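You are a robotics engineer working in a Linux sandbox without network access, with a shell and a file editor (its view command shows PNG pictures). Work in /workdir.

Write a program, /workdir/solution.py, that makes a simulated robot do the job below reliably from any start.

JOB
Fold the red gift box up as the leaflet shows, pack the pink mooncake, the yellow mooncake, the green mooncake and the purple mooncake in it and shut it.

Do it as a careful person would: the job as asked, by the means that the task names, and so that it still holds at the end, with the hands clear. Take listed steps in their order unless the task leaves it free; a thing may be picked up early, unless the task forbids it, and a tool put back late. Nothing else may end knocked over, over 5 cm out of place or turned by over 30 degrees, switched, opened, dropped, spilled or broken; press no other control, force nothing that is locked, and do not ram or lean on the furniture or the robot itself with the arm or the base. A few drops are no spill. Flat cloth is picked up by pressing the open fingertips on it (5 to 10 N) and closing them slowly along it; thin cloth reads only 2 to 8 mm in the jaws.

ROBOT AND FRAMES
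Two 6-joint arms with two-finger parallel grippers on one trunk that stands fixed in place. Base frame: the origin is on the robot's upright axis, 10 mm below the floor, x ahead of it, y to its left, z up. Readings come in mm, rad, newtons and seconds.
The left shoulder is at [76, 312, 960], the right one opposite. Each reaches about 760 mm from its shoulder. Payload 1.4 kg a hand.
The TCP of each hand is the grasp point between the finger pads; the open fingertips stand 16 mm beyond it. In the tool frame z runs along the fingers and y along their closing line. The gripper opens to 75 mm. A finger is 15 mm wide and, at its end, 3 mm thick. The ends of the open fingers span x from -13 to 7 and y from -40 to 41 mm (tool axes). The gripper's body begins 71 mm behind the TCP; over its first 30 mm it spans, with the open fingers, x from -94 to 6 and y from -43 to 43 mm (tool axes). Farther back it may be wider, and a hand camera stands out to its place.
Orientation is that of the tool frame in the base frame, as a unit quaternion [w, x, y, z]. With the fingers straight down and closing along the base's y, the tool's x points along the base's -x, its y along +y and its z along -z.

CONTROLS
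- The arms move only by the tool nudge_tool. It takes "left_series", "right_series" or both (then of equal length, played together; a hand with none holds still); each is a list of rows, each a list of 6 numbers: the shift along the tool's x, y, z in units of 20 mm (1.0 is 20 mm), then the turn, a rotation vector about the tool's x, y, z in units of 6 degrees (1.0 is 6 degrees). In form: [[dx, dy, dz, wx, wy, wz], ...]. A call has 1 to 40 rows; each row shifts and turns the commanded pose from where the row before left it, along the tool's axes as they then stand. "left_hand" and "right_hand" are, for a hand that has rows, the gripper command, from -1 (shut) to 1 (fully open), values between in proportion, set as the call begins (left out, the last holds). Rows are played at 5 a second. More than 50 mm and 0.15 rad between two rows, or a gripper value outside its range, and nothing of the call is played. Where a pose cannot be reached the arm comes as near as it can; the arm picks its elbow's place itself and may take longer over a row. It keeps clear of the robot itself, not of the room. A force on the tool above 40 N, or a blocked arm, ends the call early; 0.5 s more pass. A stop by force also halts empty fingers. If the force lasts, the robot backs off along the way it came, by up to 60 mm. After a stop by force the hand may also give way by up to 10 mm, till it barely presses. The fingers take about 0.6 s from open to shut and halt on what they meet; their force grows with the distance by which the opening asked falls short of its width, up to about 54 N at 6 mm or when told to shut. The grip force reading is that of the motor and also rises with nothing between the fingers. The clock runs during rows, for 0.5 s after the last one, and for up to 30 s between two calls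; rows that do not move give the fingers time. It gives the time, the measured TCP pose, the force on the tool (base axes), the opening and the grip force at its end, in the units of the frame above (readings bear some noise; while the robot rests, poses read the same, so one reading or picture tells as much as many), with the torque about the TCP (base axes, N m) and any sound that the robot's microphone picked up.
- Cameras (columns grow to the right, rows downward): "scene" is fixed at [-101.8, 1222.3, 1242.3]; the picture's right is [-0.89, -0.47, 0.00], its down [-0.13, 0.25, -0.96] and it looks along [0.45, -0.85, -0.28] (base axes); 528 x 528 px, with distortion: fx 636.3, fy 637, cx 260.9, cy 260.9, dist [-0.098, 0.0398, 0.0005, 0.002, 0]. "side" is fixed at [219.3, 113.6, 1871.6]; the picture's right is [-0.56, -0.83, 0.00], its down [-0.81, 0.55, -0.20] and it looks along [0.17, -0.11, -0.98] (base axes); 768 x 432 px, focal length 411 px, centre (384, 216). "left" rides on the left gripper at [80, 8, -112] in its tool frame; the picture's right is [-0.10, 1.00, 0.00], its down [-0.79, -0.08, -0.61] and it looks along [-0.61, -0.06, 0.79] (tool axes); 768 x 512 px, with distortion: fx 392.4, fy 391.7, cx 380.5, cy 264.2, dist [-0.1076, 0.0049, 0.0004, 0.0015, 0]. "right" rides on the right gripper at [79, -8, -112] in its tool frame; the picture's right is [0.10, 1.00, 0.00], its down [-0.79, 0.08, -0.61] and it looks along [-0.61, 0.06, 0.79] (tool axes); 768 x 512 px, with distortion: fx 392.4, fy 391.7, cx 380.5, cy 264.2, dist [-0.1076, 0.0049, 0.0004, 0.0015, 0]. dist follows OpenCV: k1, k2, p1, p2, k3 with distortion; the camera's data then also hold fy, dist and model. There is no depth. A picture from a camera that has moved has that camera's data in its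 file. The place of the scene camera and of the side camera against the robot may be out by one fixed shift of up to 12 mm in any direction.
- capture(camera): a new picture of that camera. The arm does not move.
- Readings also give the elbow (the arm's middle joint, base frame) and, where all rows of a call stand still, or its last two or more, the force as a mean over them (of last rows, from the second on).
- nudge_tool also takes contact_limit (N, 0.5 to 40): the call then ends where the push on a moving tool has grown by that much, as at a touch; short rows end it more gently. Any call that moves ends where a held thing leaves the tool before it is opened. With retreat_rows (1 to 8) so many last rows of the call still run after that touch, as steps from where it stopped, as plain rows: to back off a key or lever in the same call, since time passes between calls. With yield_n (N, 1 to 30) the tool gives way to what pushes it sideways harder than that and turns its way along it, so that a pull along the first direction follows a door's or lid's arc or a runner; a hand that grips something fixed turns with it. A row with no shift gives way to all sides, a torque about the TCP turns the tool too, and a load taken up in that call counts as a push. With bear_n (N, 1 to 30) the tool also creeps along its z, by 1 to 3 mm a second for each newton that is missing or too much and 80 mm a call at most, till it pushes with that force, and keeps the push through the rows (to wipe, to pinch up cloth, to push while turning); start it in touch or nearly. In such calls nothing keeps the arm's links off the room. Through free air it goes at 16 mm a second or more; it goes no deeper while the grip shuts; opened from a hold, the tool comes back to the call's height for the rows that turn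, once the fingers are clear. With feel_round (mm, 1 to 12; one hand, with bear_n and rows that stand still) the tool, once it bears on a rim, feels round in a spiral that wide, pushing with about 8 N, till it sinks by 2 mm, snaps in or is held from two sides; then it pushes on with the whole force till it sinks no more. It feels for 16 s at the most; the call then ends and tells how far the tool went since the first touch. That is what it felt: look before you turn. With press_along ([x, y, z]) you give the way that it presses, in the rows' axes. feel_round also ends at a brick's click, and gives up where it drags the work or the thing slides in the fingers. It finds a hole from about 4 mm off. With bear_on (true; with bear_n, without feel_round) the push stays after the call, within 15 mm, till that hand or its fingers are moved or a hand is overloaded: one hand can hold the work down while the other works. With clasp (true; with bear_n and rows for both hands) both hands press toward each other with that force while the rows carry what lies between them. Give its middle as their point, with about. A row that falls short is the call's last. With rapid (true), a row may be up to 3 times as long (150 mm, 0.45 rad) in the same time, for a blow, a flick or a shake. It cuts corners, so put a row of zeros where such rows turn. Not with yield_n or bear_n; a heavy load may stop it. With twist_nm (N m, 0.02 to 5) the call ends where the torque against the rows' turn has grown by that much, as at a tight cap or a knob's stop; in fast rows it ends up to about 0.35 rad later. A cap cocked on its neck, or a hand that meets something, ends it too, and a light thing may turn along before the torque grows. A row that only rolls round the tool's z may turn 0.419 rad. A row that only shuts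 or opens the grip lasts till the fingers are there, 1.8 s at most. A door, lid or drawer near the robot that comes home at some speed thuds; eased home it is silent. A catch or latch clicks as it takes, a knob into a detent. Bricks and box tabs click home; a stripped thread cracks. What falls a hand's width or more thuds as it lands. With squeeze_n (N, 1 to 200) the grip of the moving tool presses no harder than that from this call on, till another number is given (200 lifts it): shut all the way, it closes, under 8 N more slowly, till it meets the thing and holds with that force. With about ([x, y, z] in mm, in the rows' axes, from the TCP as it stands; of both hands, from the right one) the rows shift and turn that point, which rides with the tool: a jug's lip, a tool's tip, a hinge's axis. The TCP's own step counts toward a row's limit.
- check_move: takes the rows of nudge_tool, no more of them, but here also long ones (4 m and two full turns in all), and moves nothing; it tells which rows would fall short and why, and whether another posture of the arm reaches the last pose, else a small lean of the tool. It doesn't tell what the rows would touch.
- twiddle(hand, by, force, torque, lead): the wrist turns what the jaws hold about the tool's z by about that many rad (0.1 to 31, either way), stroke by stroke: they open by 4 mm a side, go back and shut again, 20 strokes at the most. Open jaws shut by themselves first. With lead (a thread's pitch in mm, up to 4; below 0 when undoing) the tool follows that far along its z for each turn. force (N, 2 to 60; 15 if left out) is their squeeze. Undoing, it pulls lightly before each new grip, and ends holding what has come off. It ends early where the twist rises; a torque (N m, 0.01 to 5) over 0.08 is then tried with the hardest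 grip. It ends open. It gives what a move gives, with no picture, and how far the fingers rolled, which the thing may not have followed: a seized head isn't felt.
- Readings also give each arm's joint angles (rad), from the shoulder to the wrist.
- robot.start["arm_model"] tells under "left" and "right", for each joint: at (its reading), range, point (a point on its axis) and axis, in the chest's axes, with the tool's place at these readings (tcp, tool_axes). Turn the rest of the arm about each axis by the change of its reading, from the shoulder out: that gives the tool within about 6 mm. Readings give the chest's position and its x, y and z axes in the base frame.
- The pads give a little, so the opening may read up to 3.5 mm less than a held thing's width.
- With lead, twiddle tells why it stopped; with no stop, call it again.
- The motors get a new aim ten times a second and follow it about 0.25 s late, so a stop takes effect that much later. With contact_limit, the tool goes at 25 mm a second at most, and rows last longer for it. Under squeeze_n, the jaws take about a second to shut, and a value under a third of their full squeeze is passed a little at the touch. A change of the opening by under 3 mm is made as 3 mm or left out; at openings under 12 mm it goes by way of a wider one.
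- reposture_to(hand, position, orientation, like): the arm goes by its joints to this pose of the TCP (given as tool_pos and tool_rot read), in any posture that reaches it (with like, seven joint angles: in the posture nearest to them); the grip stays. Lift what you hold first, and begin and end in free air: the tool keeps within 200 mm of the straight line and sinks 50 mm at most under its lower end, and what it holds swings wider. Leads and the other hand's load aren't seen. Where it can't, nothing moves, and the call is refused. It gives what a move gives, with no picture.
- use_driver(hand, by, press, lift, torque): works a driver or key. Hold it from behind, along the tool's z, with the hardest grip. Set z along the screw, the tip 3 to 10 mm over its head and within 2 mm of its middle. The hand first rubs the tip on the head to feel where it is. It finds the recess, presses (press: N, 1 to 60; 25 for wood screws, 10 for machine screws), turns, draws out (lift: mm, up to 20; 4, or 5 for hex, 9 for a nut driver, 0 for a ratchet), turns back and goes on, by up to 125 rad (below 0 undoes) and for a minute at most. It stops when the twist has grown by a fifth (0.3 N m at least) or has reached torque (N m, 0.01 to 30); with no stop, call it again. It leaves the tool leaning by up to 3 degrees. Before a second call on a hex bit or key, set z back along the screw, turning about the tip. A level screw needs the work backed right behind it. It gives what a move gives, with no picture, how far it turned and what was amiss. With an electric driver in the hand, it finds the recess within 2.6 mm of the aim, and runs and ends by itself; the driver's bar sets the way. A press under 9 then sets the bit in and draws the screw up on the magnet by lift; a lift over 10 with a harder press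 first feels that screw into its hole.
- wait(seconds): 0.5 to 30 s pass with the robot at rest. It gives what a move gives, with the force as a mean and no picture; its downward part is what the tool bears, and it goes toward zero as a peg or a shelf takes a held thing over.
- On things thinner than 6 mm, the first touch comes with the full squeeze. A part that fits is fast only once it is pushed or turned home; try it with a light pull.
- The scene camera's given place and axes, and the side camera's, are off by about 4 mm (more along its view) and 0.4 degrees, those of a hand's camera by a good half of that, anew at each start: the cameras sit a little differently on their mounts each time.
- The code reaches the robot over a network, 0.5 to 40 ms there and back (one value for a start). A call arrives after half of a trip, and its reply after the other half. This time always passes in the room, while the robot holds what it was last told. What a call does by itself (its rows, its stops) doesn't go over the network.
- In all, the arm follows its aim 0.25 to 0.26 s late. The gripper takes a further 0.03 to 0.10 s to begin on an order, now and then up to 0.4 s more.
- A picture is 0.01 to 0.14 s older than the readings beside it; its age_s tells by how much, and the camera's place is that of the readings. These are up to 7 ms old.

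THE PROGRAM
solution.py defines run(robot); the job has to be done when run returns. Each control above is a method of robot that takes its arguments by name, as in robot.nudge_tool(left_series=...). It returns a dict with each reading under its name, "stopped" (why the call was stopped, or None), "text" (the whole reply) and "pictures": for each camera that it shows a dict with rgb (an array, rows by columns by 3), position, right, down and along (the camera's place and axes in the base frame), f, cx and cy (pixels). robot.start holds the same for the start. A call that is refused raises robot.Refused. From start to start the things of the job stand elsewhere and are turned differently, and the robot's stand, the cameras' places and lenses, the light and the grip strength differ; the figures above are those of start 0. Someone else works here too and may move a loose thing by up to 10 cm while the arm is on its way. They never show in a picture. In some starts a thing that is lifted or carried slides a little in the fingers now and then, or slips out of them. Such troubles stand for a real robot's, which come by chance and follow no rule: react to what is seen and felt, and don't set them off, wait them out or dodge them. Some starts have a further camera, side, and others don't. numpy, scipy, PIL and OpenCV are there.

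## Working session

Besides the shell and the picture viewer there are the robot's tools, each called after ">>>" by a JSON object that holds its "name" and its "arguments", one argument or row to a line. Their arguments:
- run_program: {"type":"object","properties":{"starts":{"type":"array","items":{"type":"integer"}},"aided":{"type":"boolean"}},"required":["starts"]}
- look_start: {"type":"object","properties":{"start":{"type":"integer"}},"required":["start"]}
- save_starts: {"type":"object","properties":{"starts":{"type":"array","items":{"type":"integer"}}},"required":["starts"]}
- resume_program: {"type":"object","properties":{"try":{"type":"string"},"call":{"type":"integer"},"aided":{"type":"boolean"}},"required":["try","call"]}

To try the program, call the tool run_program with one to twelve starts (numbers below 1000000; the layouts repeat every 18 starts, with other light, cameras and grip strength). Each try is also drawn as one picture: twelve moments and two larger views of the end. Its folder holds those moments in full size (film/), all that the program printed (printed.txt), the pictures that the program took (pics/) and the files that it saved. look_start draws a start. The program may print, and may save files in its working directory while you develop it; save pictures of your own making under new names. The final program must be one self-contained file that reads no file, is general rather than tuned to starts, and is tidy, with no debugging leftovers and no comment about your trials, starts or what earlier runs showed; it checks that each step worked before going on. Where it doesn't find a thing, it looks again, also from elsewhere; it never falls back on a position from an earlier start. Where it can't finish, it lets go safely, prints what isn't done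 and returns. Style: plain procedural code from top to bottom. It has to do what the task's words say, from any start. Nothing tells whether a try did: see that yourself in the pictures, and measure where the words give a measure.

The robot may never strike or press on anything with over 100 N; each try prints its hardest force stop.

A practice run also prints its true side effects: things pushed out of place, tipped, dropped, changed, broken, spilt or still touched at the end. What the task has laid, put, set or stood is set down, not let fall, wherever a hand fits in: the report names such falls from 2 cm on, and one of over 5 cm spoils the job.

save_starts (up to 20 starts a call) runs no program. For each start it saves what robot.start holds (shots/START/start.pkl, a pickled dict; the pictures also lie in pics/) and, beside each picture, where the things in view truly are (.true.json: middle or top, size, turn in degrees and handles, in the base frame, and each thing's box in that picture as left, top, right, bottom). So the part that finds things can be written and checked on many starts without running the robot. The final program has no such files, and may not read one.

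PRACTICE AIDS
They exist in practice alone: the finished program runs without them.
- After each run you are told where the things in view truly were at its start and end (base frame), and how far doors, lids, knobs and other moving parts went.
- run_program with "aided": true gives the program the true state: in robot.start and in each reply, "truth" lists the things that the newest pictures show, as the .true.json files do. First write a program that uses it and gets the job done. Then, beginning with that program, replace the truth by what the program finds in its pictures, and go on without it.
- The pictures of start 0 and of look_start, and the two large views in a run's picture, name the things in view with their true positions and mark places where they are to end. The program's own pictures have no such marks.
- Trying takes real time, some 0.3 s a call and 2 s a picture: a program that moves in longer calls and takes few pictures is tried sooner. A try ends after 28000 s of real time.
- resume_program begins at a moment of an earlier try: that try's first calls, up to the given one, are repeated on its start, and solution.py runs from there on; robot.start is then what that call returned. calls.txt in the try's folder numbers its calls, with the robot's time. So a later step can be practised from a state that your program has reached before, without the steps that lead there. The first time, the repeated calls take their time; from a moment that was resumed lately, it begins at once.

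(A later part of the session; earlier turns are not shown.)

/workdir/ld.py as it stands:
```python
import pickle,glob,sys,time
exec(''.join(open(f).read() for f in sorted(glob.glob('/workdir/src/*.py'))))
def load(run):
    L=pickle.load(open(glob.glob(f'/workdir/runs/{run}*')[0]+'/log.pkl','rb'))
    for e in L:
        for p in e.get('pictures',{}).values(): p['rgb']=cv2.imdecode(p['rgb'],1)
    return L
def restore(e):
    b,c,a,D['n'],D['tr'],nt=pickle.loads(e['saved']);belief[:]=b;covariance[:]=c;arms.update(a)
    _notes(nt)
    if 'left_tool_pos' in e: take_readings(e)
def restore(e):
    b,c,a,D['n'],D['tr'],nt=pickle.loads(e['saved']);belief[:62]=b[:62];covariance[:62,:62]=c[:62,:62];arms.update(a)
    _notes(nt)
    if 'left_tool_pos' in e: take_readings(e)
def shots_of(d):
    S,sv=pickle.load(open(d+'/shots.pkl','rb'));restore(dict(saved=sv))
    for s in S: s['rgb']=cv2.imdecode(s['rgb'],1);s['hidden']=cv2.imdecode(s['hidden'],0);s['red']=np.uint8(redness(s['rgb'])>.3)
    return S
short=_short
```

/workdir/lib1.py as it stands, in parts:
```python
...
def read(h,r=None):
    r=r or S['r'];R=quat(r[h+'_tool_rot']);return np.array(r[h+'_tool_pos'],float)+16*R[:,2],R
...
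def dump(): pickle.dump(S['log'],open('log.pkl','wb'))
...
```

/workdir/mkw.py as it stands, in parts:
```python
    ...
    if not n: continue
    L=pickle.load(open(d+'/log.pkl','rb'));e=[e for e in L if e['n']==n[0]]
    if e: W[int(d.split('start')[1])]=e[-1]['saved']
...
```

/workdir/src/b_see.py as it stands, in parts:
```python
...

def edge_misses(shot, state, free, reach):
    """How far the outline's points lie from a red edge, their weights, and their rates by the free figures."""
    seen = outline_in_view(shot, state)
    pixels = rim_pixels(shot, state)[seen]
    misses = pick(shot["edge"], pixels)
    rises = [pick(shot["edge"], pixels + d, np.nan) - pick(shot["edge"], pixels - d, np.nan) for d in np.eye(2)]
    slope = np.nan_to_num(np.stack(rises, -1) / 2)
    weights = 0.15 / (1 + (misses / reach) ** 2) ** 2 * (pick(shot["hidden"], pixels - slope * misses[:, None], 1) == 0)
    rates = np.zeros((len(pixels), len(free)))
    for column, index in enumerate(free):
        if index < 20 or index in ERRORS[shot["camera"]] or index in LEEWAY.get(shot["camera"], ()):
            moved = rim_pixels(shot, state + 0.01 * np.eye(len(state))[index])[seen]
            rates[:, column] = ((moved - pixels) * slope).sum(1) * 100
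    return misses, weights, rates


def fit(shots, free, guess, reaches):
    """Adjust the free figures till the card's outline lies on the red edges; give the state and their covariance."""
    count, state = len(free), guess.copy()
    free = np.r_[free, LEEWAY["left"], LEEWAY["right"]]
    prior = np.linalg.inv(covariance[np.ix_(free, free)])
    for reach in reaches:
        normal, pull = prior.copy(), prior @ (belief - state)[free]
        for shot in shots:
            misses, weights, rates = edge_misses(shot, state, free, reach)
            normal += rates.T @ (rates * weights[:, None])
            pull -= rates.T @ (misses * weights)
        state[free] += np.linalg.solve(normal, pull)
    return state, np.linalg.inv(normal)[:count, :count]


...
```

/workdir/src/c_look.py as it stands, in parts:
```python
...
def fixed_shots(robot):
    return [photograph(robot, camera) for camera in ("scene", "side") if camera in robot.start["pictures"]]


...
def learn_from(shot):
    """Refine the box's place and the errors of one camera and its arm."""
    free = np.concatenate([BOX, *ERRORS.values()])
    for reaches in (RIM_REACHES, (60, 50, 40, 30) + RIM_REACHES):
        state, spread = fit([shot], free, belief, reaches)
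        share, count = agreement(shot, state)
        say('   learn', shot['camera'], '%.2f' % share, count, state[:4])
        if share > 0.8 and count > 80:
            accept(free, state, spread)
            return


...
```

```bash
        ahead = spot(hand, share + 0.01) - spot(hand, share)
        tool = turn("x", 35 * SIDE[hand]) @ turn("z", 90 * SIDE[hand]) @ DOWN
        slant = 0.55 * ahead / (np.linalg.norm(ahead) + 1e-6) - UP
        return spot(hand, share) + sole(tool) + (CARD + height) * UP, tool, push * slant

    move(robot, {hand: [way(hand, 0, 100), way(hand, 0, 14)] for hand in HANDS}, gap=0, rest=0.2)
    move(robot, {hand: [way(hand, 0, -2), (*way(hand, 0)[:2], -9 * UP)] for hand in HANDS}, speed=35)
    move(robot, {hand: [way(hand, share, 0, 9) for share in np.linspace(0, 1, 7)] for hand in HANDS}, speed=70)
    move(robot, {hand: [(*where(hand), -8 * UP), way(hand, 1, 4), way(hand, 1, 60)] for hand in HANDS})
    belief[PLACE] = x, y, wrap(heading)


def lies_in_place():
    return (np.abs(wrap(route()[0] - belief[PLACE])) < [12, 20, 5]).all()


def lay_ready(robot):
    """Bring the blank before the robot, lid away from it, and the mooncakes to either side."""
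    look(robot)
    make_room(robot)
    for _ in until(lambda: lies_in_place() and not too_far(), 14, "the things could not be laid ready"):
        if lies_in_place():
            sweep_nearer(robot, too_far()[0])
        else:
            drag(robot, *route()[0])
        keep_track(look(robot, slid=20))
        make_room(robot)
    x, y, heading = work_place()
    notes["place"] = max(x, FAR), y, heading


E
cat > src/f_walls.py <<'E'
# ---------------------------------------------------------------- the front and back walls
# Card springs back by about half of what it is bent, so each crease is bent well past where it is to stay.

def reach(hand, *goals):
    """How well goals given as for box_pose lie within an arm's reach."""
    return margin(hand, *[box_pose(hand, *goal) for goal in goals])


def on_panel(hand, panel, spot, angles, clear=0.0):
    """A spot just outside a panel, and the way that folds it, with creases at these angles (mirrored box frame)."""
    state, mirror = folded(angles), np.array([SIDE[hand], 1, 1])
    state[BOX] = 0
    rotation, shift = panel_frames(state)[panel]
    place = (rotation @ (mirror * [*spot, -clear]) + shift) * mirror
    return np.maximum(place, (-np.inf, -np.inf, 0.5)), rotation[:, 2] * mirror


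def bear_down(robot, hand, force=15):
    """Have a hand push downward where it is, and keep that up."""
    move(robot, {hand: [shifted(hand, where(hand), push=-force * UP)]}, lead=0)


def pin_down(robot, hand, u, v, attitude):
    """Hold the blank on the table with a fingertip."""
    go(robot, hand, *[(place, attitude) for place in ((u + 20, v - 30, 110), (u, v - 15, 65), (u, v, 15))],
       gap=0, speed=200, rest=0.2)
    go(robot, hand, ((u, v, 1), attitude), speed=35)
    bear_down(robot, hand, 24)


def let_go(robot, hand, shift):
    """Ease a hand off what it presses on, and take it this far away."""
    pose = where(hand)
    move(robot, {hand: [shifted(hand, pose, way) for way in (3 * UP, 12 * UP, shift)]})


def curl_wing(robot, hand):
    """Bend up a lid wing that lies flat: one finger pins the lid, the other lifts the wing's edge as the hand rolls."""
    rake = next((rake for rake in (25, 35)
                 if reach(hand, ((88, 195, 24), (0, -40, rake)), ((93, 195, 0), (0, 0, rake))) > 0.08), 42)
    middle, inward, push = np.array([98.0, 195, 0]), np.array([-1.0, 0, 0]), -19 * UP
    along = box_pose(hand, middle, push=inward)[2]
    go(robot, hand, (middle + 70 * UP, (0, 2, rake)), (middle + 14 * UP, (0, 2, rake)), gap=68, rest=0.4)
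    middle[:2] += (middle - in_box(hand))[:2] * 0.5
    go(robot, hand, (middle - UP, (0, 2, rake)), speed=30)
    middle = in_box(hand) * [1, 1, 0] + UP
    go(robot, hand, (middle, (0, 3.5, rake), push))
    for lean in np.arange(2.6, -1.5, -0.7):  # till both fingers bear
        go(robot, hand, (middle, (0, lean, rake), push))
        if np.cross(along, UP) @ arms[hand]["torque"] > -0.1:
            break
    go(robot, hand, (middle, (0, lean, rake), push), gap=0, squeeze_n=12, rest=0.6)
    for roll in np.linspace(3, 36, 6):
        push = push + 0.5 * (np.interp(roll, (8, 16), (3, 5)) + along @ arms[hand]["force"]) * inward
        place = middle + 38 * inward + (arms[hand]["gap"] / 2 + 4) * (sin(roll + 2) * UP - cos(roll + 2) * inward)
        goal = place, (0, -roll, rake), push - roll / 10 * UP
        if arms[hand]["gap"] < 45 or reach(hand, goal) < 0.02:
            break
        go(robot, hand, goal, rest=1.6 * (roll == 36))
    move(robot, {hand: [(*aim_of(hand), -10 * UP)]}, gap=min(75, arms[hand]["gap"] + 6), squeeze_n=200)
    let_go(robot, hand, (25, 0, 50))


def lift_back_wall(robot, hand):
    """Raise the lid and back wall as one, on a finger slid in under the lid's bent wing."""
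    def fork(a, force):
        place, normal = on_panel(hand, "lid", (80, 190), {"back wall": a}, 1)
        return np.maximum(place, (0, 0, 4)), (0.8 * a, 67, np.interp(a, (0, 50), (10, 0))), normal * force, 37.5

    def beside(u, z):
        return (u, 190, z), (0, 67, 10), FREE, 37.5

    go(robot, hand, beside(160, 50), gap=75)
    pin_down(robot, OTHER[hand], 45, -25, (90, 42, 10))
    go(robot, hand, beside(150, 14), rest=0.4)
    go(robot, hand, beside(135, 4), fork(0, 0), speed=35)
    go(robot, hand, *[fork(a, 3) for a in (5, 15, 30, 45, 60, 80, 100)], speed=80, rest=2)
    go(robot, hand, fork(75, 0), fork(50, 0))
    move(robot, {hand: [shifted(hand, aim_of(hand), (80, -15, 20))]})
    let_go(robot, OTHER[hand], (80, 0, 60))


def has_card(hand):
    return 1 < arms[hand]["gap"] < 5


def has_strayed():
    return (np.abs(wrap(belief[PLACE] - notes["place"])) > [30, 30, 8]).any()


def carry(robot, hand):
    """Slide the clasped box to the place where it is folded."""
    (place, tool), (x, y, heading) = aim_of(hand), notes["place"]
    swing = turn("z", heading - belief[3])
    move(robot, {hand: [([x, y, belief[2]] + swing @ (place - belief[:3]), swing @ tool, FREE)]}, speed=70, rest=0.2)
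    belief[PLACE] = x, y, heading


def clasp(robot, hand):
    """Have this hand, or none, hold the box down by its front wall."""
    holder = notes["holder"]
    if hand not in (holder, None):
        attitude, v = (90, 36, 0), on_panel(hand, "front wall", (42, -115), {})[0][1]
        go(robot, hand, ((75, v - 10, 130), attitude), ((44, v, 70), attitude), gap=45, speed=200, rest=0.2)
        go(robot, hand, ((42, (v - 130) / 3, 30), attitude), speed=70)
        go(robot, hand, ((42, -64, 30), attitude), gap=0, squeeze_n=25, rest=0.6)
        grip(robot, hand, 0, 25)
        if not has_card(hand):
            raise Unfinished("the front wall could not be held")
        belief[FOLD["front wall"]] = 90
    if holder not in (hand, None):
        pose = where(holder)
        move(robot, {holder: [shifted(holder, pose, 2 * UP)]})
        grip(robot, holder, 45, seconds=0.4)
        move(robot, {holder: [shifted(holder, pose, way) for way in (55 * UP, (60, -15, 100), (150, 0, 130))]})
    notes["holder"] = hand
    if hand:
        if has_strayed():
            carry(robot, hand)
            look(robot, slid=10)
        bear_down(robot, hand)


def lift_front_wall(robot, hand):
    """Rock the blank up by pressing its lid flat, pinch the raised front wall, and bend it while lowering it."""
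    other, bend = OTHER[hand], angle("back wall")
    aloft = box_pose(hand, (150, -80, 230), (80, 40, 30))

    def on_lid(a, clear=2):
        return on_panel(other, "lid", (20, 160), {"back wall": a}, -clear)[0], (90, 22, 18)

    def on_wall(a, depth=30, push=FREE):
        return hinged(box_pose(hand, (42 + 0.3 * (30 - depth), -64, 60 - depth), (90, 36, 0)), -64, 90 - a, push)

    def rocked(a, floor, depth=30):
        return hinged(on_wall(a, depth), 64, -floor)

    go(robot, other, ((150, 60, 150), (80, 22, 18)), on_lid(bend, 25), gap=0)
    go(robot, other, *[on_lid(a) for a in np.linspace(bend, 2, 6)], speed=50)
    move(robot, {hand: [aloft, rocked(0, bend - 3, -30)]}, gap=60, rest=0.2)
    move(robot, {hand: [rocked(0, bend - 3)]}, speed=70)
    grip(robot, hand, 0, 40, 1.4)
    if not has_card(hand):
        move(robot, {hand: [rocked(0, bend, -40), aloft]}, gap=60, squeeze_n=200)
        go(robot, other, on_lid(bend / 2), on_lid(bend, 25), speed=50)
        return
    go(robot, other, ((30, 155, 30), (90, 22, 18)), ((200, 130, 110), (80, 30, 15)), ((260, 60, 200), (40, 30, 15)))
    move(robot, {hand: [rocked(90 * share, (bend - 3) * (1 - share)) for share in np.linspace(0.2, 1, 5)]}, speed=70)
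    move(robot, {hand: [on_wall(a, push=-4 * UP) for a in (110, 130)]}, speed=70, rest=3)
    move(robot, {hand: [on_wall(a, push=-2 * UP) for a in (110, 90)]}, speed=70)
    notes["holder"] = hand
    carry(robot, hand)
    clasp(robot, None)


def set_back_wall(robot, hand):
    """Push the back wall far inward, and press it down till its ears give a little, so that it springs back upright."""
    def face(a, force=0.0, down=0.0, v=104, u=50):
        place, normal = on_panel(hand, "back wall", (u, v), {"back wall": a}, 5)
        return place, (0, np.interp(a, (100, 140), (68, 42)), 0), normal * force - down * UP

    start = angle("back wall") - 10
    go(robot, hand, face(90, v=180, u=190), face(start, v=180, u=160), gap=0)
    pin_down(robot, OTHER[hand], 135, -18, (25, 50, 0))
    go(robot, hand, face(start, v=180), face(90, 1.5, v=180), face(112, 2, v=178), speed=100)
    go(robot, hand, face(114, 1.5, 3, v=170), face(125, 2, 4, v=130), face(135, 2, 5, v=110), speed=60)
    go(robot, hand, face(140, 3, 6), rest=0.2, speed=60)
    height = in_box(hand)[2]
    for down in np.arange(9, 23, 1.5):
        go(robot, hand, face(134 + down, 3, down), rest=0.2)
        if in_box(hand)[2] < height - 6:
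            break
    robot.wait(seconds=5)
    go(robot, hand, face(138, 2, 3), face(115, v=125), face(95, v=150), face(75, v=170), face(75, v=180, u=170),
       speed=100)
    let_go(robot, OTHER[hand], (60, 0, 120))


def raise_back(robot):
    for _ in until(lambda: angle("back wall") > 32, 6, "the back wall did not rise"):
        if angle("right lid wing") < 11:
            work(robot, curl_wing, "right", {"right lid wing": 20})
        else:
            work(robot, lift_back_wall, "right", {"back wall": 48})


def raise_front(robot):
    for _ in until(lambda: angle("front wall") > 45, 3, "the front wall did not rise"):
        work(robot, lift_front_wall, "left", {"front wall": 71, "back wall": angle("back wall") - 5}, slid=8)


def stand_back_wall(robot):
    for attempt in until(lambda: angle("back wall") > 82, 3, "the back wall does not stay up"):
        if attempt == 2 and angle("back wall") > 76:
            return
        if has_strayed():
            clasp(robot, "left")
            clasp(robot, None)
            look(robot, {"front wall": 71})
        left_flap_on_table = on_table(box_pose("left", (146, -66, 0))[0]) > -10
        work(robot, set_back_wall, "right" if left_flap_on_table else "left",
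             {"back wall": 90, "left back ear": -15, "right back ear": -15})


E
cat > src/g_sides.py <<'E'
# ---------------------------------------------------------------- the ears and side walls

LOCKED = {"outer wall": 90, "wall top": 80, "inner wall": 99, "front ear": 90, "back ear": 90}


def push_ear(robot, hand, end):
    """Swing the front or back ear on a hand's side far into the box with a fingertip."""
    name, s = f"{hand} {end} ear", 1 if end == "back" else -1
    attitudes = (0, 59, 0), (-25, 52, 42) if end == "back" else (-12, 53, 20)

    def face(a, force=0.0):
        place, normal = on_panel(hand, name, (126, 83 * s), {name: a}, 6)
        return place, between(a, (55, 142), attitudes), normal * force

    v = 1.5 * face(angle(name))[0][1] - 16 * s
    go(robot, hand, ((215, v, 80), (0, 60, 0)), gap=0)
    go(robot, hand, ((185, v, 32), (0, 60, 0)), ((122, v, 23), (0, 60, 0)), speed=100, rest=0.2)
    go(robot, hand, *[face(a, 1.2) for a in (-10, 10, 30, 55, 80, 104, 125, 146)], speed=60, rest=3)
    go(robot, hand, *[face(a) for a in (120, 90, 55)], speed=100)
    move(robot, {hand: [shifted(hand, aim_of(hand), (60, 0, 20))]})


def push_ears(robot, hand):
    push_ear(robot, hand, "back")
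    push_ear(robot, hand, "front")


def lift_outer_wall(robot, hand):
    """While the other hand lifts the box, slide a finger under a side flap, and swing the flap up."""
    name, other = hand + " outer wall", OTHER[hand]
    held = aim_of(other)

    def fork(a, force=0.0):
        place, normal = on_panel(hand, name, (155, -22), {name: a}, 2)
        return np.maximum(place, (0, -22, 6)), between(a, (0, 90), ((0, 67, 0), (0, 55, 20))), normal * force, 37.5

    def beside(u, z, attitude=(0, 67, 0)):
        return (u, -22, z), attitude, FREE, 37.5

    go(robot, hand, beside(235, 60), gap=75)
    move(robot, {other: [shifted(other, held, 42 * UP)]}, speed=80)
    go(robot, hand, beside(226, 14), speed=60, rest=0.2)
    go(robot, hand, beside(218, 6), fork(0), speed=50)
    move(robot, {other: [shifted(other, held)], hand: [box_pose(hand, *fork(6, 1))]}, speed=40)
    bear_down(robot, other)
    go(robot, hand, *[fork(a, 3) for a in (15, 30, 45, 60, 75, 90, 100)], speed=60, rest=2)
    go(robot, hand, fork(70), fork(35), beside(230, 40, (0, 60, 10)), beside(230, 90, (0, 60, 10)), speed=100)


def lean_lid_back(robot, hand):
    """Bend the lid backward, out of the way of the hand that rolls the inner wall."""
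    def face(a, force=0.0):
        place, normal = on_panel(hand, "lid", (35, 215), {"lid": a}, -5)
        return place, (0, 35, 52), -normal * force

    aloft = (150, 0, 160), (0, 35, 40)
    go(robot, hand, aloft, face(angle("lid") + 14), gap=0)
    go(robot, hand, face(-15, 2), face(-45, 2), speed=70, rest=2)
    go(robot, hand, face(-20), face(5), aloft, speed=100)


def straighten_back_wall(robot, hand):
    """Nudge the back wall upright, so that the inner wall passes over its ear."""
    def face(a, force=0.0, u=45):
        place, normal = on_panel(hand, "back wall", (u, 175), {"back wall": a}, 7)
        return place, (0, 66, 0), normal * force

    start, aloft = angle("back wall") - 12, ((200, 70, 150), (0, 60, 0))
    go(robot, hand, aloft, face(start, u=160), face(start), gap=0)
    go(robot, hand, face(88 + angle("lid") / 2, 0.5), speed=30, rest=1)
    go(robot, hand, face(80), face(80, u=160), aloft, speed=100)


def roll_inner_wall(robot, hand):
    """Roll an inner wall over the ears, squeeze it against the outer one, and press it down till both tabs click."""
    other, earlier = OTHER[hand], notes["clicks"] - notes["tabs"][hand]

    def tip(u, z, lean, push=FREE):
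        return (u, 5, z), (0, lean, 32), push, -27

    def locked():
        notes["tabs"][hand] = notes["clicks"] - earlier
        return notes["tabs"][hand] >= 2

    move(robot, {other: [hinged(where(other), -64, 2, -15 * UP)]})
    go(robot, hand, tip(215, 110, 55), tip(205, 65, 55), gap=52)
    go(robot, hand, tip(160, 55, 55), tip(125, 80, 45, (-1, 0, 0.5)), tip(93, 90, 32, (-2, 0, 0)), speed=70)
    go(robot, hand, tip(76, 88, 22, (-3.5, 0, -1.5)), tip(60, 78, 14, (-2, 0, -3.5)), tip(54, 61, 8, -5 * UP), speed=40)
    go(robot, hand, tip(54, 42, 5, -4 * UP), tip(60, 26, 3, -3 * UP), ((86, 5, 20), (0, 0, 28)), speed=40)
    grip(robot, hand, 26)
    go(robot, hand, ((82, 0, 4), (0, 3, 22)), speed=40)
    for _ in range(8):  # squeezing by turns hard and lightly walks the tabs over the floor to their slots
        grip(robot, hand, 0, 45, 1.2)
        grip(robot, hand, 0, 4, 1.2)
        if arms[hand]["gap"] < 11:
            break
    for force, squeeze in ((0, 0), (7, 20), (7, 45), (11, 20), (14, 45), (14, 30)):
        if not locked():
            go(robot, hand, ((84.5, 24 + 0.6 * force, 12 + 0.5 * force), (0, 0, 50 + 0.2 * force), -force * UP),
               speed=40, rest=0.2)
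        if squeeze and not locked():
            grip(robot, hand, 14)
        if squeeze and not locked():
            grip(robot, hand, 0, squeeze, 1.2)
    move(robot, {hand: [shifted(hand, where(hand), 2 * UP)]})
    grip(robot, hand, 40)
    go(robot, hand, ((86, 0, 80), (0, 0, 35)), ((150, -20, 130), (0, 20, 20)))
    if locked():
        settle({f"{hand} {name}": degrees for name, degrees in LOCKED.items()})


def fold_ears_of(robot, hand):
    clasp(robot, OTHER[hand])
    look(robot)
    work(robot, push_ears, hand, {hand + " back ear": 82, hand + " front ear": 82})


def fold_ears(robot):
    for hand in HANDS:
        ears = hand + " back ear", hand + " front ear"
        for _ in until(lambda: min(map(angle, ears)) > 60, 3, f"the {hand} ears do not stay in"):
            fold_ears_of(robot, hand)


def raise_sides(robot):
    for hand in reversed(HANDS):
        for attempt in until(lambda: angle(hand + " outer wall") > 32, 3, f"the {hand} side wall did not rise"):
            if attempt:
                fold_ears_of(robot, hand)
            clasp(robot, OTHER[hand])
            work(robot, lift_outer_wall, hand, {hand + " outer wall": 49, "back wall": angle("back wall") - 4})


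def lock_sides(robot):
    for hand in HANDS:
        for _ in until(lambda: notes["tabs"][hand] >= 2, 3, f"the {hand} wall's tabs did not click into their slots"):
            clasp(robot, OTHER[hand])
            if hand == "right" and angle("lid") > -8:
                work(robot, lean_lid_back, hand, {"lid": -15})
            if angle("back wall") < 85:
                work(robot, straighten_back_wall, hand, {"back wall": 87})
            work(robot, roll_inner_wall, hand,
                 {hand + " outer wall": 90, hand + " wall top": 81, hand + " inner wall": 98})
    settle({"front wall": 90, "back wall": 90})


E
cat > src/h_pack.py <<'E'
# ---------------------------------------------------------------- packing

def lay_in(robot, hand, colour):
    """Carry the held mooncake to its place in the box; tell whether it stayed in the fingers."""
    u, v, tilt = SLOTS[colour] * np.array([SIDE[hand], 1, 1])
    (place, tool), attitude, snug, low = where(hand), (0, 0, tilt), 7 * (v > 0), in_box(hand)[2]
    v -= (cakes[colour] - place)[:2] @ np.cross(tool[:, 1], UP)[:2]
    clear = [shifted(hand, aim_of(hand), (0, ahead, 48)) for ahead in (0, max(330 - place[0], 0))]
    move(robot, {hand: clear + [box_pose(hand, (240, 0, 60), attitude)]}, speed=120)
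    if has_cake(hand):
        way = (150, -15, 97), (u + 10, min(v, 10), 97), (u, min(v, 20), 75), (u, v, 45)
        go(robot, hand, *[(goal, attitude) for goal in way], speed=120, rest=0.2)
    for way in ([(0, 24), (snug, 14), (snug, 8)], [(snug, 3)], [(snug, -1)]):  # down till the floor bears it
        if has_cake(hand):
            go(robot, hand, *[((u, v + ahead, low + rise), attitude) for ahead, rise in way], speed=35, rest=0.2)
            if arms[hand]["force"][2] > 3.5:
                break
    arrived = has_cake(hand)
    grip(robot, hand, 54)
    arms[hand]["taken"], pose = None, aim_of(hand)
    move(robot, {hand: [shifted(hand, pose, (0, -4, 34))]}, speed=70)
    move(robot, {hand: [shifted(hand, pose, (0, -12, 80)), box_pose(hand, (200, -20, 120), attitude)]})
    return arrived


def shows_in_box(shot, colour):
    """Whether a shot shows a mooncake's colour through the box's opening."""
    rim = belief[:3] + corners((-78, 78), (-58, 58), (58,)) @ turn("z", -belief[3])
    opening = cv2.convexHull(np.float32(project(shot, camera_pose(shot, belief), rim)))
    return any(cv2.contourArea(patch) > 300 and cv2.pointPolygonTest(opening, patch.mean(0), False) > 0
               for patch in colour_patches(shot, colour))


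def pack_cake(robot, colour):
    """Try to pack a mooncake, or first to bring it to where a hand can take it the right way."""
    hand = "left" if cakes[colour][1] > belief[1] else "right"
    grasp = grasp_for(hand, cakes[colour], SLOTS[colour][2] + np.array([0, 4, -4]), obstacles(colour))
    go(robot, hand, ((260, np.clip(cakes[colour][0] - belief[0] - 80, 0, 160), 150), (20, 10, 25)), speed=200)
    if grasp is None:
        plan = plan_move(colour, (abs(GRID - belief[:2] - [20, -310 * SIDE[hand]]) < [110, 130]).all(-1))
        if plan is None:
            raise Unfinished(f"the {colour} mooncake is out of reach")
        move_cake(robot, *plan)
    elif take_cake(robot, hand, colour, grasp):
        before = belief[:2].copy()
        arrived = lay_in(robot, hand, colour)
        seen = any(shows_in_box(shot, colour) for shot in look(robot) if shot["camera"] in HANDS)
        say('   PACKED', colour, arrived, seen)
        if seen or arrived and np.linalg.norm(belief[:2] - before) < 15:
            del cakes[colour]
        else:
            find_cake(robot, colour)


def pack(robot):
    clasp(robot, None)
    look(robot)
    for colour in SLOTS:
        for _ in until(lambda: colour not in cakes, 9, f"the {colour} mooncake is not packed"):
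            pack_cake(robot, colour)


E
cat > src/i_lid.py <<'E'
# ---------------------------------------------------------------- the lid

def twist_flap(robot, hand, name, spot, slant, stages):
    """Pinch a flap of the lid, with the fingers slanting inward from above, and take lid and flap through stages."""
    s = SIDE[hand]
    along, across = np.array([-s * sin(slant), -cos(slant), 0]), np.array([s * cos(slant), -sin(slant), 0])
    axes = np.array([across, np.cross(along, across), along]).T

    def flap(lid, a, back=0.0):
        rotation, shift = panel_frames(folded({"lid": lid, name: a}))[name]
        return rotation @ ([s * spot[0], spot[1], 0] - back * along) + shift, rotation @ axes, FREE

    def meet(back):
        return flap(angle("lid"), angle(name), back)[0], flap(max(angle("lid"), 0), angle(name))[1], FREE

    move(robot, {hand: [box_pose(hand, (220, 0, 170), (60, 40, 10)), meet(60), meet(35)]}, gap=40, rest=0.2)
    move(robot, {hand: [meet(0)]}, speed=70)
    grip(robot, hand, 0, 25, 1.2)
    move(robot, {hand: [flap(*stage) for stage in stages]}, speed=70, rest=3)
    lid, bend = stages[-1]
    move(robot, {hand: [flap(lid, 0.8 * bend), flap(lid / 2, 0.58 * bend)]}, speed=70)
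    grip(robot, hand, 25)
    move(robot, {hand: [flap(lid / 2, 0.58 * bend, 50), box_pose(hand, (200, -20, 180), (40, 40, 20))]})


def bend_wing(robot, hand):
    twist_flap(robot, hand, hand + " lid wing", (108, 203), 55, [(6, a) for a in (20, 40, 60, 80, 100)])


def bend_tuck_flap(robot, hand):
    twist_flap(robot, hand, "tuck flap", (45, 266), 68, [(0, 15), (-6, 35), (-12, 55), (-16, 75), (-18, 95)])


def set_wing(robot, hand):
    """Push a bent lid wing on over the lid and pinch its crease flat, so that it springs back to square."""
    def jaws(u, ahead, force=0.0):
        return on_panel(hand, "lid", (u, 185), {}, -ahead)[0], (90, 77, 0), (-force, 0, 0)

    aloft = (220, 30, 150), (80, 60, 0)
    go(robot, hand, aloft, jaws(150, -2), gap=58)
    go(robot, hand, jaws(118, -2), speed=50, rest=0.2)
    go(robot, hand, jaws(95, -2, 1), jaws(70, 0, 3), jaws(52, 0, 2), speed=50)
    grip(robot, hand, 0, 12, 3)
    if 4.5 < arms[hand]["gap"] < 10:  # two layers of card
        settle({hand + " lid wing": 98})
    go(robot, hand, jaws(52, 28), gap=75, squeeze_n=200, speed=25)
    go(robot, hand, jaws(125, 28), aloft, speed=100)


def lower_lid(robot, hand):
    """Lower the lid by its tuck flap, guide that in behind the front wall, and press the lid home.

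    The lower finger holds the flap in while the upper one keeps the lid from springing up. A fingertip
    of the other hand stands behind the box, so that it does not slide away.
    """
    other, lid, tuck = OTHER[hand], angle("lid"), angle("tuck flap")

    def on_tuck(a, b, force=0.0, down=0.0, radius=34, gap=50, clear=1):
        place, normal = on_panel(hand, "tuck flap", (0, 246.3 + radius), {"lid": max(a, lid), "tuck flap": b}, clear)
        rake, lift = np.interp(max(a, lid) + b, (45, 110), (18, 52)), (lid > 40) * min(force, 1.7)
        return place, (90, 15, rake), force * normal + (lift - down) * UP, -gap / 2

    def on_lid(a, rake, push=FREE, clear=1):
        return on_panel(hand, "lid", (0, 222), {"lid": a}, clear)[0], (90, 15, rake), push, 18

    go(robot, other, ((200, 100, 120), (0, 50, 0)), ((110, 95, 40), (0, 52, 0)), gap=0)
    go(robot, hand, ((150, 20, 240), (70, 45, 15)), on_tuck(lid, tuck, radius=42, clear=24), gap=50, rest=0.2)
    go(robot, hand, on_tuck(lid, tuck, radius=34 + lid / 8),
       *[on_tuck(a, tuck + 6, 1.5) for a in (10, 25, 36) if a > lid], speed=50)
    go(robot, other, ((5, 80, 14), (8, 52, 0)), rest=0.2, speed=100)
    go(robot, other, ((0, 73, 1), (8, 52, 0)), speed=35)
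    bear_down(robot, other, 14)
    belief[:3] += turn("z", belief[3]) @ [0, 2, 0]
    go(robot, hand, on_tuck(42, 78, 3), on_tuck(48, 95, 4.3, 0.7), on_tuck(54, 106, 4.5, 1.6), speed=25)
    go(robot, hand, on_tuck(55, 107, 4.5, 1.7, radius=35, gap=36), gap=36)
    go(robot, hand, on_tuck(62, 113, 4.5, 2.2, radius=37, gap=36), on_lid(68, 48, (0, 3.5, -2.5)),
       on_lid(74, 33, (0, 1, -3)), on_lid(82, 12, -4 * UP), on_lid(90, -6, -8 * UP), speed=25, rest=3)
    go(robot, hand, on_lid(88, -6), on_lid(84, 0, clear=50), speed=35)
    go(robot, hand, ((40, -20, 190), (90, 35, 0)))
    let_go(robot, other, (140, 20, 50))


def press_lid(robot, hand):
    """Press home a lid that is nearly shut."""
    attitude = (90, 30, 10)
    go(robot, hand, ((60, -45, 150), attitude), ((0, -45, 110), attitude), gap=0)
    go(robot, hand, ((0, -48, 63), attitude, -3 * UP), ((0, -48, 60), attitude, -12 * UP), speed=35, rest=6)
    go(robot, hand, ((0, -48, 66), attitude), ((0, -48, 100), attitude), speed=35)


def fold_lid_flaps(robot):
    for hand in HANDS:
        wing = hand + " lid wing"
        for _ in until(lambda: wing in notes["settled"], 6, "the lid's flaps do not stay folded"):
            if notes["holder"] != OTHER[hand]:
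                clasp(robot, OTHER[hand])
                look(robot)
            if angle(wing) < 40:
                work(robot, bend_wing, hand, {wing: 55, "lid": 0})
            elif hand == "right" and angle("tuck flap") < 35:
                work(robot, bend_tuck_flap, hand, {"tuck flap": 49, "lid": 0})
            else:
                work(robot, set_wing, hand, {wing: 60, "lid": 0})
    clasp(robot, None)


def shut_lid(robot):
    look(robot)
    for _ in until(lambda: angle("lid") > 84, 3, "the lid is not shut"):
        work(robot, press_lid if angle("lid") > 70 else lower_lid, "right", {"lid": 90, "tuck flap": 90})


E
cat > src/y_run.py <<'E'
# ---------------------------------------------------------------- the job

STEPS = {
    "finding the things": find_things,
    "laying the blank ready": lay_ready,
    "raising the back wall": raise_back,
    "raising the front wall": raise_front,
    "standing the back wall upright": stand_back_wall,
    "folding the ears in": fold_ears,
    "raising the side walls": raise_sides,
    "locking the side walls": lock_sides,
    "packing the mooncakes": pack,
    "folding the lid's flaps": fold_lid_flaps,
    "shutting the lid": shut_lid,
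}


def begin(robot):
    """Start out knowing nothing but the arms' readings."""
    cakes.clear()
    notes.clear()
    notes.update(holder=None, settled=set(), clicks=0, tabs=dict.fromkeys(HANDS, 0), scrapes=0)
    take_readings(robot.start)
    for arm in arms.values():
        arm.update(told=arm["read"], aim=arm["joints"], drift=np.zeros(6), push=FREE, unsure=False,
                   mount=np.zeros(3), taken=None)


def free_hands(robot):
    """Put a held mooncake back where it was taken, and let go of the box."""
    take_readings(robot.wait(seconds=0.5))
    start_afresh(robot)
    for hand in HANDS:
        if arms[hand]["taken"]:
            set_down(robot, hand, *arms[hand]["taken"], height=95)
    withdraw(robot)


def succeeds(step, robot, **options):
    """Do a step, and tell whether it went through without trouble."""
    try:
        step(robot, **options)
    except (Unfinished, robot.Refused) as trouble:
        print(f"Trouble: {trouble}")
        say('MISHAP', trouble)
        return False
    return True


def carry_out(robot, step):
    """Do a step, starting on it anew after a mishap; tell whether it got done."""
    for _ in range(3):
        if succeeds(step, robot):
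            return True
        succeeds(free_hands, robot)
        if step is not find_things:
            succeeds(look, robot, slid=15)
    return False


def run(robot):
    begin(robot)
    to_do = list(STEPS)
    while to_do and carry_out(robot, STEPS[to_do[0]]):
        to_do.pop(0)
    succeeds(park, robot)
    print("Not done: " + ", ".join(to_do) + "." if to_do else "The box is folded, packed and shut.")


E
python3 - <<'E'
import re
s=open('/workdir/src/z_dev.py').read()
s=s.replace("m = min(joints_for(h, *w)[1] for w in ways[h])","m = margin(h, *ways[h])")
s=s.replace("r = _grip(robot, h, *a, **k); say(","_grip(robot, h, *a, **k); r = D['last']; say(").replace("_state(), r['stopped'] or ''); return r","_state(), r.get('stopped') or '')")
s=s.replace("    take_readings(robot.start) if 'left_tool_pos' in robot.start else None\n","    begin(robot) if 'left_tool_pos' in robot.start else None\n    notes['done'] = []\n")
s=s.replace("def look(robot, expected={}, slid=4):","def look(robot, expected={}, slid=4):")
open('/workdir/src/z_dev.py','w').write(s)
E
cat > fin.py <<'E'
import glob,re,ast
s=''.join(open(f).read() for f in sorted(glob.glob('/workdir/src/[a-y]*.py')))
s=''.join(l for l in s.splitlines(True) if not re.match(r'\s*(say|snap)\(',l)).rstrip()+'\n'
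t=ast.parse(s)
names=[n.id for n in ast.walk(t) if isinstance(n,ast.Name) and isinstance(n.ctx,ast.Load)]
defs=[n.name for n in t.body if isinstance(n,(ast.FunctionDef,ast.ClassDef))]+[m.id for n in t.body if isinstance(n,ast.Assign) for k in n.targets for m in ast.walk(k) if isinstance(m,ast.Name)]
print('unused',[d for d in defs if d not in names and d!='run'],'dups',[d for d in set(defs) if defs.count(d)>1])
import builtins,symtable
known=set(defs)|set(dir(builtins))|{'np','cv2','product','map_coordinates','least_squares','Rotation'}
def walk(st):
    for y in st.get_symbols():
        if y.is_global() and y.get_name() not in known: print('undefined',st.get_name(),y.get_name())
        if st.get_type()=='function' and y.is_local() and y.get_name() in defs: print('shadows',st.get_name(),y.get_name())
    for c in st.get_children(): walk(c)
for c in symtable.symtable(s,'x','exec').get_children(): walk(c)
print('long',[i+1 for i,l in enumerate(s.split('\n')) if len(l)>120],len(s.split('\n')),'lines')
open('/workdir/final.py','w').write(s)
E
python3 fin.py
```

```text
unused [] dups []
shadows edge_misses reach
shadows fit reach
long [] 1811 lines
```

```bash
cd /workdir && sed -i 's/def edge_misses(shot, state, free, reach)/def edge_misses(shot, state, free, width)/; s/(misses \/ reach)/(misses \/ width)/; s/def fit(shots, free, guess, reaches)/def fit(shots, free, guess, widths)/; s/for reach in reaches:/for width in widths:/; s/edge_misses(shot, state, free, reach)/edge_misses(shot, state, free, width)/; s/RIM_REACHES/EDGE_WIDTHS/g' src/b_see.py && sed -i 's/RIM_REACHES/EDGE_WIDTHS/g; s/reaches/widths/g' src/c_look.py && python3 fin.py && cat > eq.py <<'E'
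import sys,glob,re,pickle,numpy as np,cv2,traceback
src,run=sys.argv[1:3]
s=''.join(open(f).read() for f in sorted(glob.glob(f'/workdir/{src}/[a-y]*.py')))
s=''.join(l for l in s.splitlines(True) if not re.match(r'\s*(say|snap)\(',l))
L=[e for e in pickle.load(open(glob.glob(f'runs/{run}*')[0]+'/log.pkl','rb')) if e['n']>=0]
def dec(e): return dict(e,pictures={c:dict(p,rgb=cv2.imdecode(p['rgb'],1)) for c,p in e['pictures'].items()})
C=[]
class R:
    Refused=ZeroDivisionError;start=dec(L[0])
    def __getattr__(o,k):
        def f(**a):
            C.append((k,a));return dec(L[len(C)])
        return f
G={};exec(s,G)
try: G['run'](R())
except Exception as e: print(repr(e),traceback.format_exc()[-300:])
print(len(C),len(L));pickle.dump(C,open(f'/tmp/{src}_{run}.pkl','wb'))
E
cat > eq2.py <<'E'
import pickle,sys,numpy as np
A,B=(pickle.load(open(f'/tmp/{s}_{sys.argv[3]}.pkl','rb')) for s in sys.argv[1:3]);n=0
for i,((k,a),(l,b)) in enumerate(zip(A,B)):
    d=[x for x in set(a)|set(b) if x not in a or x not in b or (a[x]!=b[x] if isinstance(a[x],str) else np.shape(a[x])!=np.shape(b[x]) or np.abs(np.array(a[x])-b[x]).max()>2e-3)]
    if k!=l or d:
        print(i+1,k,l,d);n+=1
        if n>12: break
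print(len(A),len(B))
E
export OMP_NUM_THREADS=1; for r in 090_start57 090_start67 090_start64; do (python3 eq.py src_090 $r & python3 eq.py src $r; wait); python3 eq2.py src_090 src $r; done
```

```text
unused [] dups []
long [] 1811 lines
The box is folded, packed and shut.
503 504
The box is folded, packed and shut.
503 504
1 nudge_tool nudge_tool ['left_hand', 'right_hand']
6 nudge_tool nudge_tool ['left_hand', 'right_hand']
9 nudge_tool nudge_tool ['left_hand', 'right_hand']
63 nudge_tool nudge_tool ['left_hand', 'right_hand']
503 503
KeyError('left') e "<string>", line 1629, in run
  File "<string>", line 1616, in carry_out
  File "<string>", line 1606, in succeeds
  File "<string>", line 1471, in pack
  File "<string>", line 926, in take_cake
  File "<string>", line 911, in watch_cake
  File "<string>", line 463, in photograph
KeyError: 'left'

367 493
KeyError('left') ng>", line 1796, in carry_out
  File "<string>", line 1786, in succeeds
  File "<string>", line 1630, in pack
  File "<string>", line 1615, in pack_cake
  File "<string>", line 1030, in take_cake
  File "<string>", line 1014, in watch_cake
  File "<string>", line 503, in photograph
KeyError: 'left'

367 493
1 nudge_tool nudge_tool ['right_hand', 'left_hand']
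6 nudge_tool nudge_tool ['right_hand', 'left_hand']
9 nudge_tool nudge_tool ['right_hand', 'left_hand']
367 367
The box is folded, packed and shut.
507 508
The box is folded, packed and shut.
507 508
1 nudge_tool nudge_tool ['left_hand', 'right_hand']
6 nudge_tool nudge_tool ['left_hand', 'right_hand']
9 nudge_tool nudge_tool ['left_hand', 'right_hand']
507 507
```

```bash
cd /workdir && cp final.py solution.py && cp -r src src_091
```

```text
(no output)
```

>>> {"name": "run_program", "arguments": {
  "starts": [200,201,202,203,204,205,206,207,208,209,210,211]
}}

```text
start 200: the program ran to its end; ended at 971 s after 595 calls; force stops 0; side effects: none; picture: runs/091_start200/film.png
truly, at the start (base frame, mm): red gift box middle [308.0, 19.0, 735.0], turned -83.0 degrees; pink mooncake middle [507.0, -232.0, 746.0], turned -104.0 degrees; red gift box inside top [312.0, 19.0, 737.0], turned -83.0 degrees; yellow mooncake middle [612.0, -121.0, 746.0], turned -147.0 degrees; green mooncake middle [393.0, 332.0, 746.0], turned -173.0 degrees; purple mooncake middle [520.0, 343.0, 746.0], turned 131.0 degrees; red gift box right inner wall middle [330.0, -161.0, 735.0], turned to 0.0 degrees (shut 90.0, open 0.0); red gift box right wall top middle [326.0, -130.0, 735.0], turned to 0.0 degrees (shut 90.0, open 0.0); red gift box left inner wall middle [285.0, 199.0, 735.0], turned to 0.0 degrees (shut 90.0, open 0.0); red gift box right front ear middle [231.0, -105.0, 735.0], turned to -0.0 degrees (shut 90.0, open 0.0); red gift box right outer wall middle [322.0, -98.0, 735.0], turned to 0.0 degrees (shut 90.0, open 0.0); red gift box left wall top middle [289.0, 168.0, 735.0], turned to 0.0 degrees (shut 90.0, open 0.0); red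 gift box right back ear middle [413.0, -82.0, 735.0], turned to 0.0 degrees (shut 90.0, open 0.0); red gift box left outer wall middle [293.0, 136.0, 735.0], turned to 0.0 degrees (shut 90.0, open 0.0)
truly, at the end (base frame, mm): red gift box middle [428.0, 15.0, 735.0], turned -87.0 degrees; red gift box left wall top middle [424.0, 100.0, 794.0], turned to 82.4 degrees (shut 90.0, open 0.0); red gift box left outer wall middle [423.0, 103.0, 765.0], turned to 89.6 degrees (shut 90.0, open 0.0); red gift box left inner wall middle [424.0, 96.0, 766.0], turned to 96.8 degrees (shut 90.0, open 0.0); red gift box right wall top middle [433.0, -70.0, 794.0], turned to 85.4 degrees (shut 90.0, open 0.0)
truly, parts that move: red gift box right inner wall turns from 90 (shut) to 0 (open) degrees: 0 at the start, 0 to 109.6 on the way, 93.9 at the end; red gift box right wall top turns from 90 (shut) to 0 (open) degrees: 0 at the start, 0 to 98.1 on the way, 85.4 at the end; red gift box left inner wall turns from 90 (shut) to 0 (open) degrees: 0 at the start, -0.3 to 110.2 on the way, 96.8 at the end; red gift box right front ear turns from 90 (shut) to 0 (open) degrees: -0 at the start, -0 to 150.4 on the way, 89.6 at the end; red gift box right outer wall turns from 90 (shut) to 0 (open) degrees: 0 at the start, 0 to 92.3 on the way, 89.5 at the end; red gift box left wall top turns from 90 (shut) to 0 (open) degrees: 0 at the start, 0 to 96.6 on the way, 82.4 at the end; red gift box right back ear turns from 90 (shut) to 0 (open) degrees: 0 at the start, -44.1 to 140.2 on the way, 89.6 at the end; red gift box left outer wall turns from 90 (shut) to 0 (open) degrees: 0 at the start, -0.1 to 91 on the way, 89.6 at the end
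Trouble: a hand could not get to where it was sent
The box is folded, packed and shut.

start 201: the program ran to its end; ended at 825 s after 483 calls; force stops 0; side effects: none; picture: runs/091_start201/film.png
truly, at the start (base frame, mm): red gift box middle [452.0, -100.0, 734.0], turned -93.0 degrees; pink mooncake middle [568.0, -367.0, 744.0], turned 124.0 degrees; red gift box inside top [456.0, -100.0, 735.0], turned -93.0 degrees; yellow mooncake middle [717.0, -295.0, 744.0], turned -98.0 degrees; green mooncake middle [622.0, 297.0, 744.0], turned -172.0 degrees; purple mooncake middle [649.0, 83.0, 744.0], turned 179.0 degrees; red gift box right front ear middle [355.0, -209.0, 734.0], turned to -0.0 degrees (shut 90.0, open 0.0); red gift box right wall top middle [445.0, -249.0, 734.0], turned to 0.0 degrees (shut 90.0, open 0.0); red gift box right inner wall middle [444.0, -281.0, 734.0], turned to 0.0 degrees (shut 90.0, open 0.0); red gift box right outer wall middle [447.0, -217.0, 734.0], turned to 0.0 degrees (shut 90.0, open 0.0); red gift box front wall middle [359.0, -95.0, 734.0], turned to 0.0 degrees (shut 90.0, open 0.0); red gift box right back ear middle [538.0, -217.0, 734.0], turned to 0.0 degrees (shut 90.0, open 0.0); red gift box back wall middle [545.0, -104.0, 734.0], turned to -0.0 degrees (shut 90.0, open 0.0); red gift box left front ear middle [366.0, 18.0, 734.0], turned to -0.0 degrees (shut 90.0, open 0.0); red gift box right lid wing middle [633.0, -206.0, 734.0], turned to 0.0 degrees (shut 90.0, open 0.0); red gift box left outer wall middle [457.0, 18.0, 734.0], turned to 0.0 degrees (shut 90.0, open 0.0)
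truly, at the end (base frame, mm): red gift box middle [416.0, -6.0, 734.0], turned -89.0 degrees; red gift box right wall top middle [417.0, -91.0, 792.0], turned to 83.5 degrees (shut 90.0, open 0.0); red gift box left wall top middle [415.0, 80.0, 792.0], turned to 86.6 degrees (shut 90.0, open 0.0); red gift box right outer wall middle [417.0, -94.0, 763.0], turned to 89.6 degrees (shut 90.0, open 0.0); red gift box left outer wall middle [415.0, 83.0, 763.0], turned to 89.5 degrees (shut 90.0, open 0.0); red gift box right inner wall middle [417.0, -87.0, 764.0], turned to 95.8 degrees (shut 90.0, open 0.0); red gift box right lid wing middle [416.0, -80.0, 768.0], turned to 97.4 degrees (shut 90.0, open 0.0); red gift box left inner wall middle [415.0, 76.0, 764.0], turned to 92.6 degrees (shut 90.0, open 0.0); red gift box left lid wing middle [415.0, 69.0, 768.0], turned to 97.3 degrees (shut 90.0, open 0.0)
truly, parts that move: red gift box right front ear turns from 90 (shut) to 0 (open) degrees: -0 at the start, -0 to 155.7 on the way, 89.6 at the end; red gift box right wall top turns from 90 (shut) to 0 (open) degrees: 0 at the start, 0 to 98.2 on the way, 83.5 at the end; red gift box right inner wall turns from 90 (shut) to 0 (open) degrees: 0 at the start, 0 to 109.6 on the way, 95.8 at the end; red gift box right outer wall turns from 90 (shut) to 0 (open) degrees: 0 at the start, 0 to 90.6 on the way, 89.6 at the end; red gift box front wall turns from 90 (shut) to 0 (open) degrees: 0 at the start, 0 to 126.6 on the way, 89.1 at the end; red gift box right back ear turns from 90 (shut) to 0 (open) degrees: 0 at the start, -51.9 to 137.9 on the way, 89.6 at the end; red gift box back wall turns from 90 (shut) to 0 (open) degrees: -0 at the start, -0.1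 to 155.1 on the way, 91.3 at the end; red gift box left front ear turns from 90 (shut) to 0 (open) degrees: -0 at the start, -0 to 153.2 on the way, 89.6 at the end
The box is folded, packed and shut.

start 202: the program ran to its end; ended at 873 s after 502 calls; force stops 0; side effects: none; picture: runs/091_start202/film.png
truly, at the start (base frame, mm): red gift box middle [421.0, 64.0, 746.0], turned -78.0 degrees; pink mooncake middle [597.0, -219.0, 757.0], turned -142.0 degrees; red gift box inside top [425.0, 65.0, 748.0], turned -78.0 degrees; yellow mooncake middle [491.0, -309.0, 757.0], turned -46.0 degrees; green mooncake middle [519.0, 353.0, 757.0], turned 104.0 degrees; purple mooncake middle [690.0, 253.0, 757.0], turned 15.0 degrees; red gift box right front ear middle [356.0, -66.0, 746.0], turned to -0.0 degrees (shut 90.0, open 0.0); red gift box left front ear middle [308.0, 156.0, 746.0], turned to -0.0 degrees (shut 90.0, open 0.0); red gift box left outer wall middle [396.0, 179.0, 746.0], turned to 0.0 degrees (shut 90.0, open 0.0); red gift box front wall middle [331.0, 44.0, 746.0], turned to 0.0 degrees (shut 90.0, open 0.0); red gift box left wall top middle [390.0, 211.0, 746.0], turned to 0.0 degrees (shut 90.0, open 0.0); red gift box right wall top middle [453.0, -82.0, 746.0], turned to 0.0 degrees (shut 90.0, open 0.0); red gift box right outer wall middle [446.0, -51.0, 746.0], turned to 0.0 degrees (shut 90.0, open 0.0); red gift box left inner wall middle [383.0, 242.0, 746.0], turned to 0.0 degrees (shut 90.0, open 0.0); red gift box right inner wall middle [460.0, -114.0, 746.0], turned to 0.0 degrees (shut 90.0, open 0.0); red gift box left back ear middle [487.0, 194.0, 746.0], turned to 0.0 degrees (shut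 90.0, open 0.0)
truly, at the end (base frame, mm): red gift box middle [417.0, 28.0, 746.0], turned -89.0 degrees; red gift box left wall top middle [416.0, 113.0, 805.0], turned to 80.8 degrees (shut 90.0, open 0.0); red gift box left outer wall middle [416.0, 116.0, 776.0], turned to 89.6 degrees (shut 90.0, open 0.0); red gift box left inner wall middle [416.0, 109.0, 777.0], turned to 98.4 degrees (shut 90.0, open 0.0); red gift box right wall top middle [418.0, -58.0, 805.0], turned to 80.7 degrees (shut 90.0, open 0.0)
truly, parts that move: red gift box right front ear turns from 90 (shut) to 0 (open) degrees: -0 at the start, -0 to 153.7 on the way, 89.6 at the end; red gift box left front ear turns from 90 (shut) to 0 (open) degrees: -0 at the start, -0.2 to 156.4 on the way, 89.6 at the end; red gift box left outer wall turns from 90 (shut) to 0 (open) degrees: 0 at the start, -0.1 to 91 on the way, 89.6 at the end; red gift box front wall turns from 90 (shut) to 0 (open) degrees: 0 at the start, 0 to 126.3 on the way, 89.1 at the end; red gift box left wall top turns from 90 (shut) to 0 (open) degrees: 0 at the start, 0 to 98.5 on the way, 80.8 at the end; red gift box right wall top turns from 90 (shut) to 0 (open) degrees: 0 at the start, 0 to 98.2 on the way, 80.7 at the end; red gift box right outer wall turns from 90 (shut) to 0 (open) degrees: 0 at the start, 0 to 90.8 on the way, 89.6 at the end; red gift box left inner wall turns from 90 (shut) to 0 (open) degrees: 0 at the start, 0 to 109.9 on the way, 98.4 at the end
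The box is folded, packed and shut.

start 203: the program ran to its end; ended at 949 s after 547 calls; force stops 0; side effects: none; picture: runs/091_start203/film.png
truly, at the start (base frame, mm): red gift box middle [434.0, -126.0, 734.0], turned 14.0 degrees; pink mooncake middle [453.0, -355.0, 744.0], turned -56.0 degrees; red gift box inside top [433.0, -122.0, 735.0], turned 14.0 degrees; yellow mooncake middle [325.0, -306.0, 744.0], turned -94.0 degrees; green mooncake middle [618.0, 198.0, 744.0], turned -134.0 degrees; purple mooncake middle [615.0, 21.0, 744.0], turned -7.0 degrees; red gift box left front ear middle [346.0, -242.0, 734.0], turned to -0.0 degrees (shut 90.0, open 0.0); red gift box front wall middle [456.0, -216.0, 734.0], turned to 0.0 degrees (shut 90.0, open 0.0); red gift box left outer wall middle [320.0, -154.0, 734.0], turned to 0.0 degrees (shut 90.0, open 0.0); red gift box left wall top middle [289.0, -162.0, 734.0], turned to 0.0 degrees (shut 90.0, open 0.0); red gift box left inner wall middle [258.0, -170.0, 734.0], turned to 0.0 degrees (shut 90.0, open 0.0); red gift box right front ear middle [566.0, -188.0, 734.0], turned to -0.0 degrees (shut 90.0, open 0.0); red gift box left back ear middle [302.0, -64.0, 734.0], turned to 0.0 degrees (shut 90.0, open 0.0); red gift box back wall middle [412.0, -36.0, 734.0], turned to -0.0 degrees (shut 90.0, open 0.0); red gift box right outer wall middle [548.0, -98.0, 734.0], turned to 0.0 degrees (shut 90.0, open 0.0); red gift box right wall top middle [580.0, -91.0, 734.0], turned to 0.0 degrees (shut 90.0, open 0.0)
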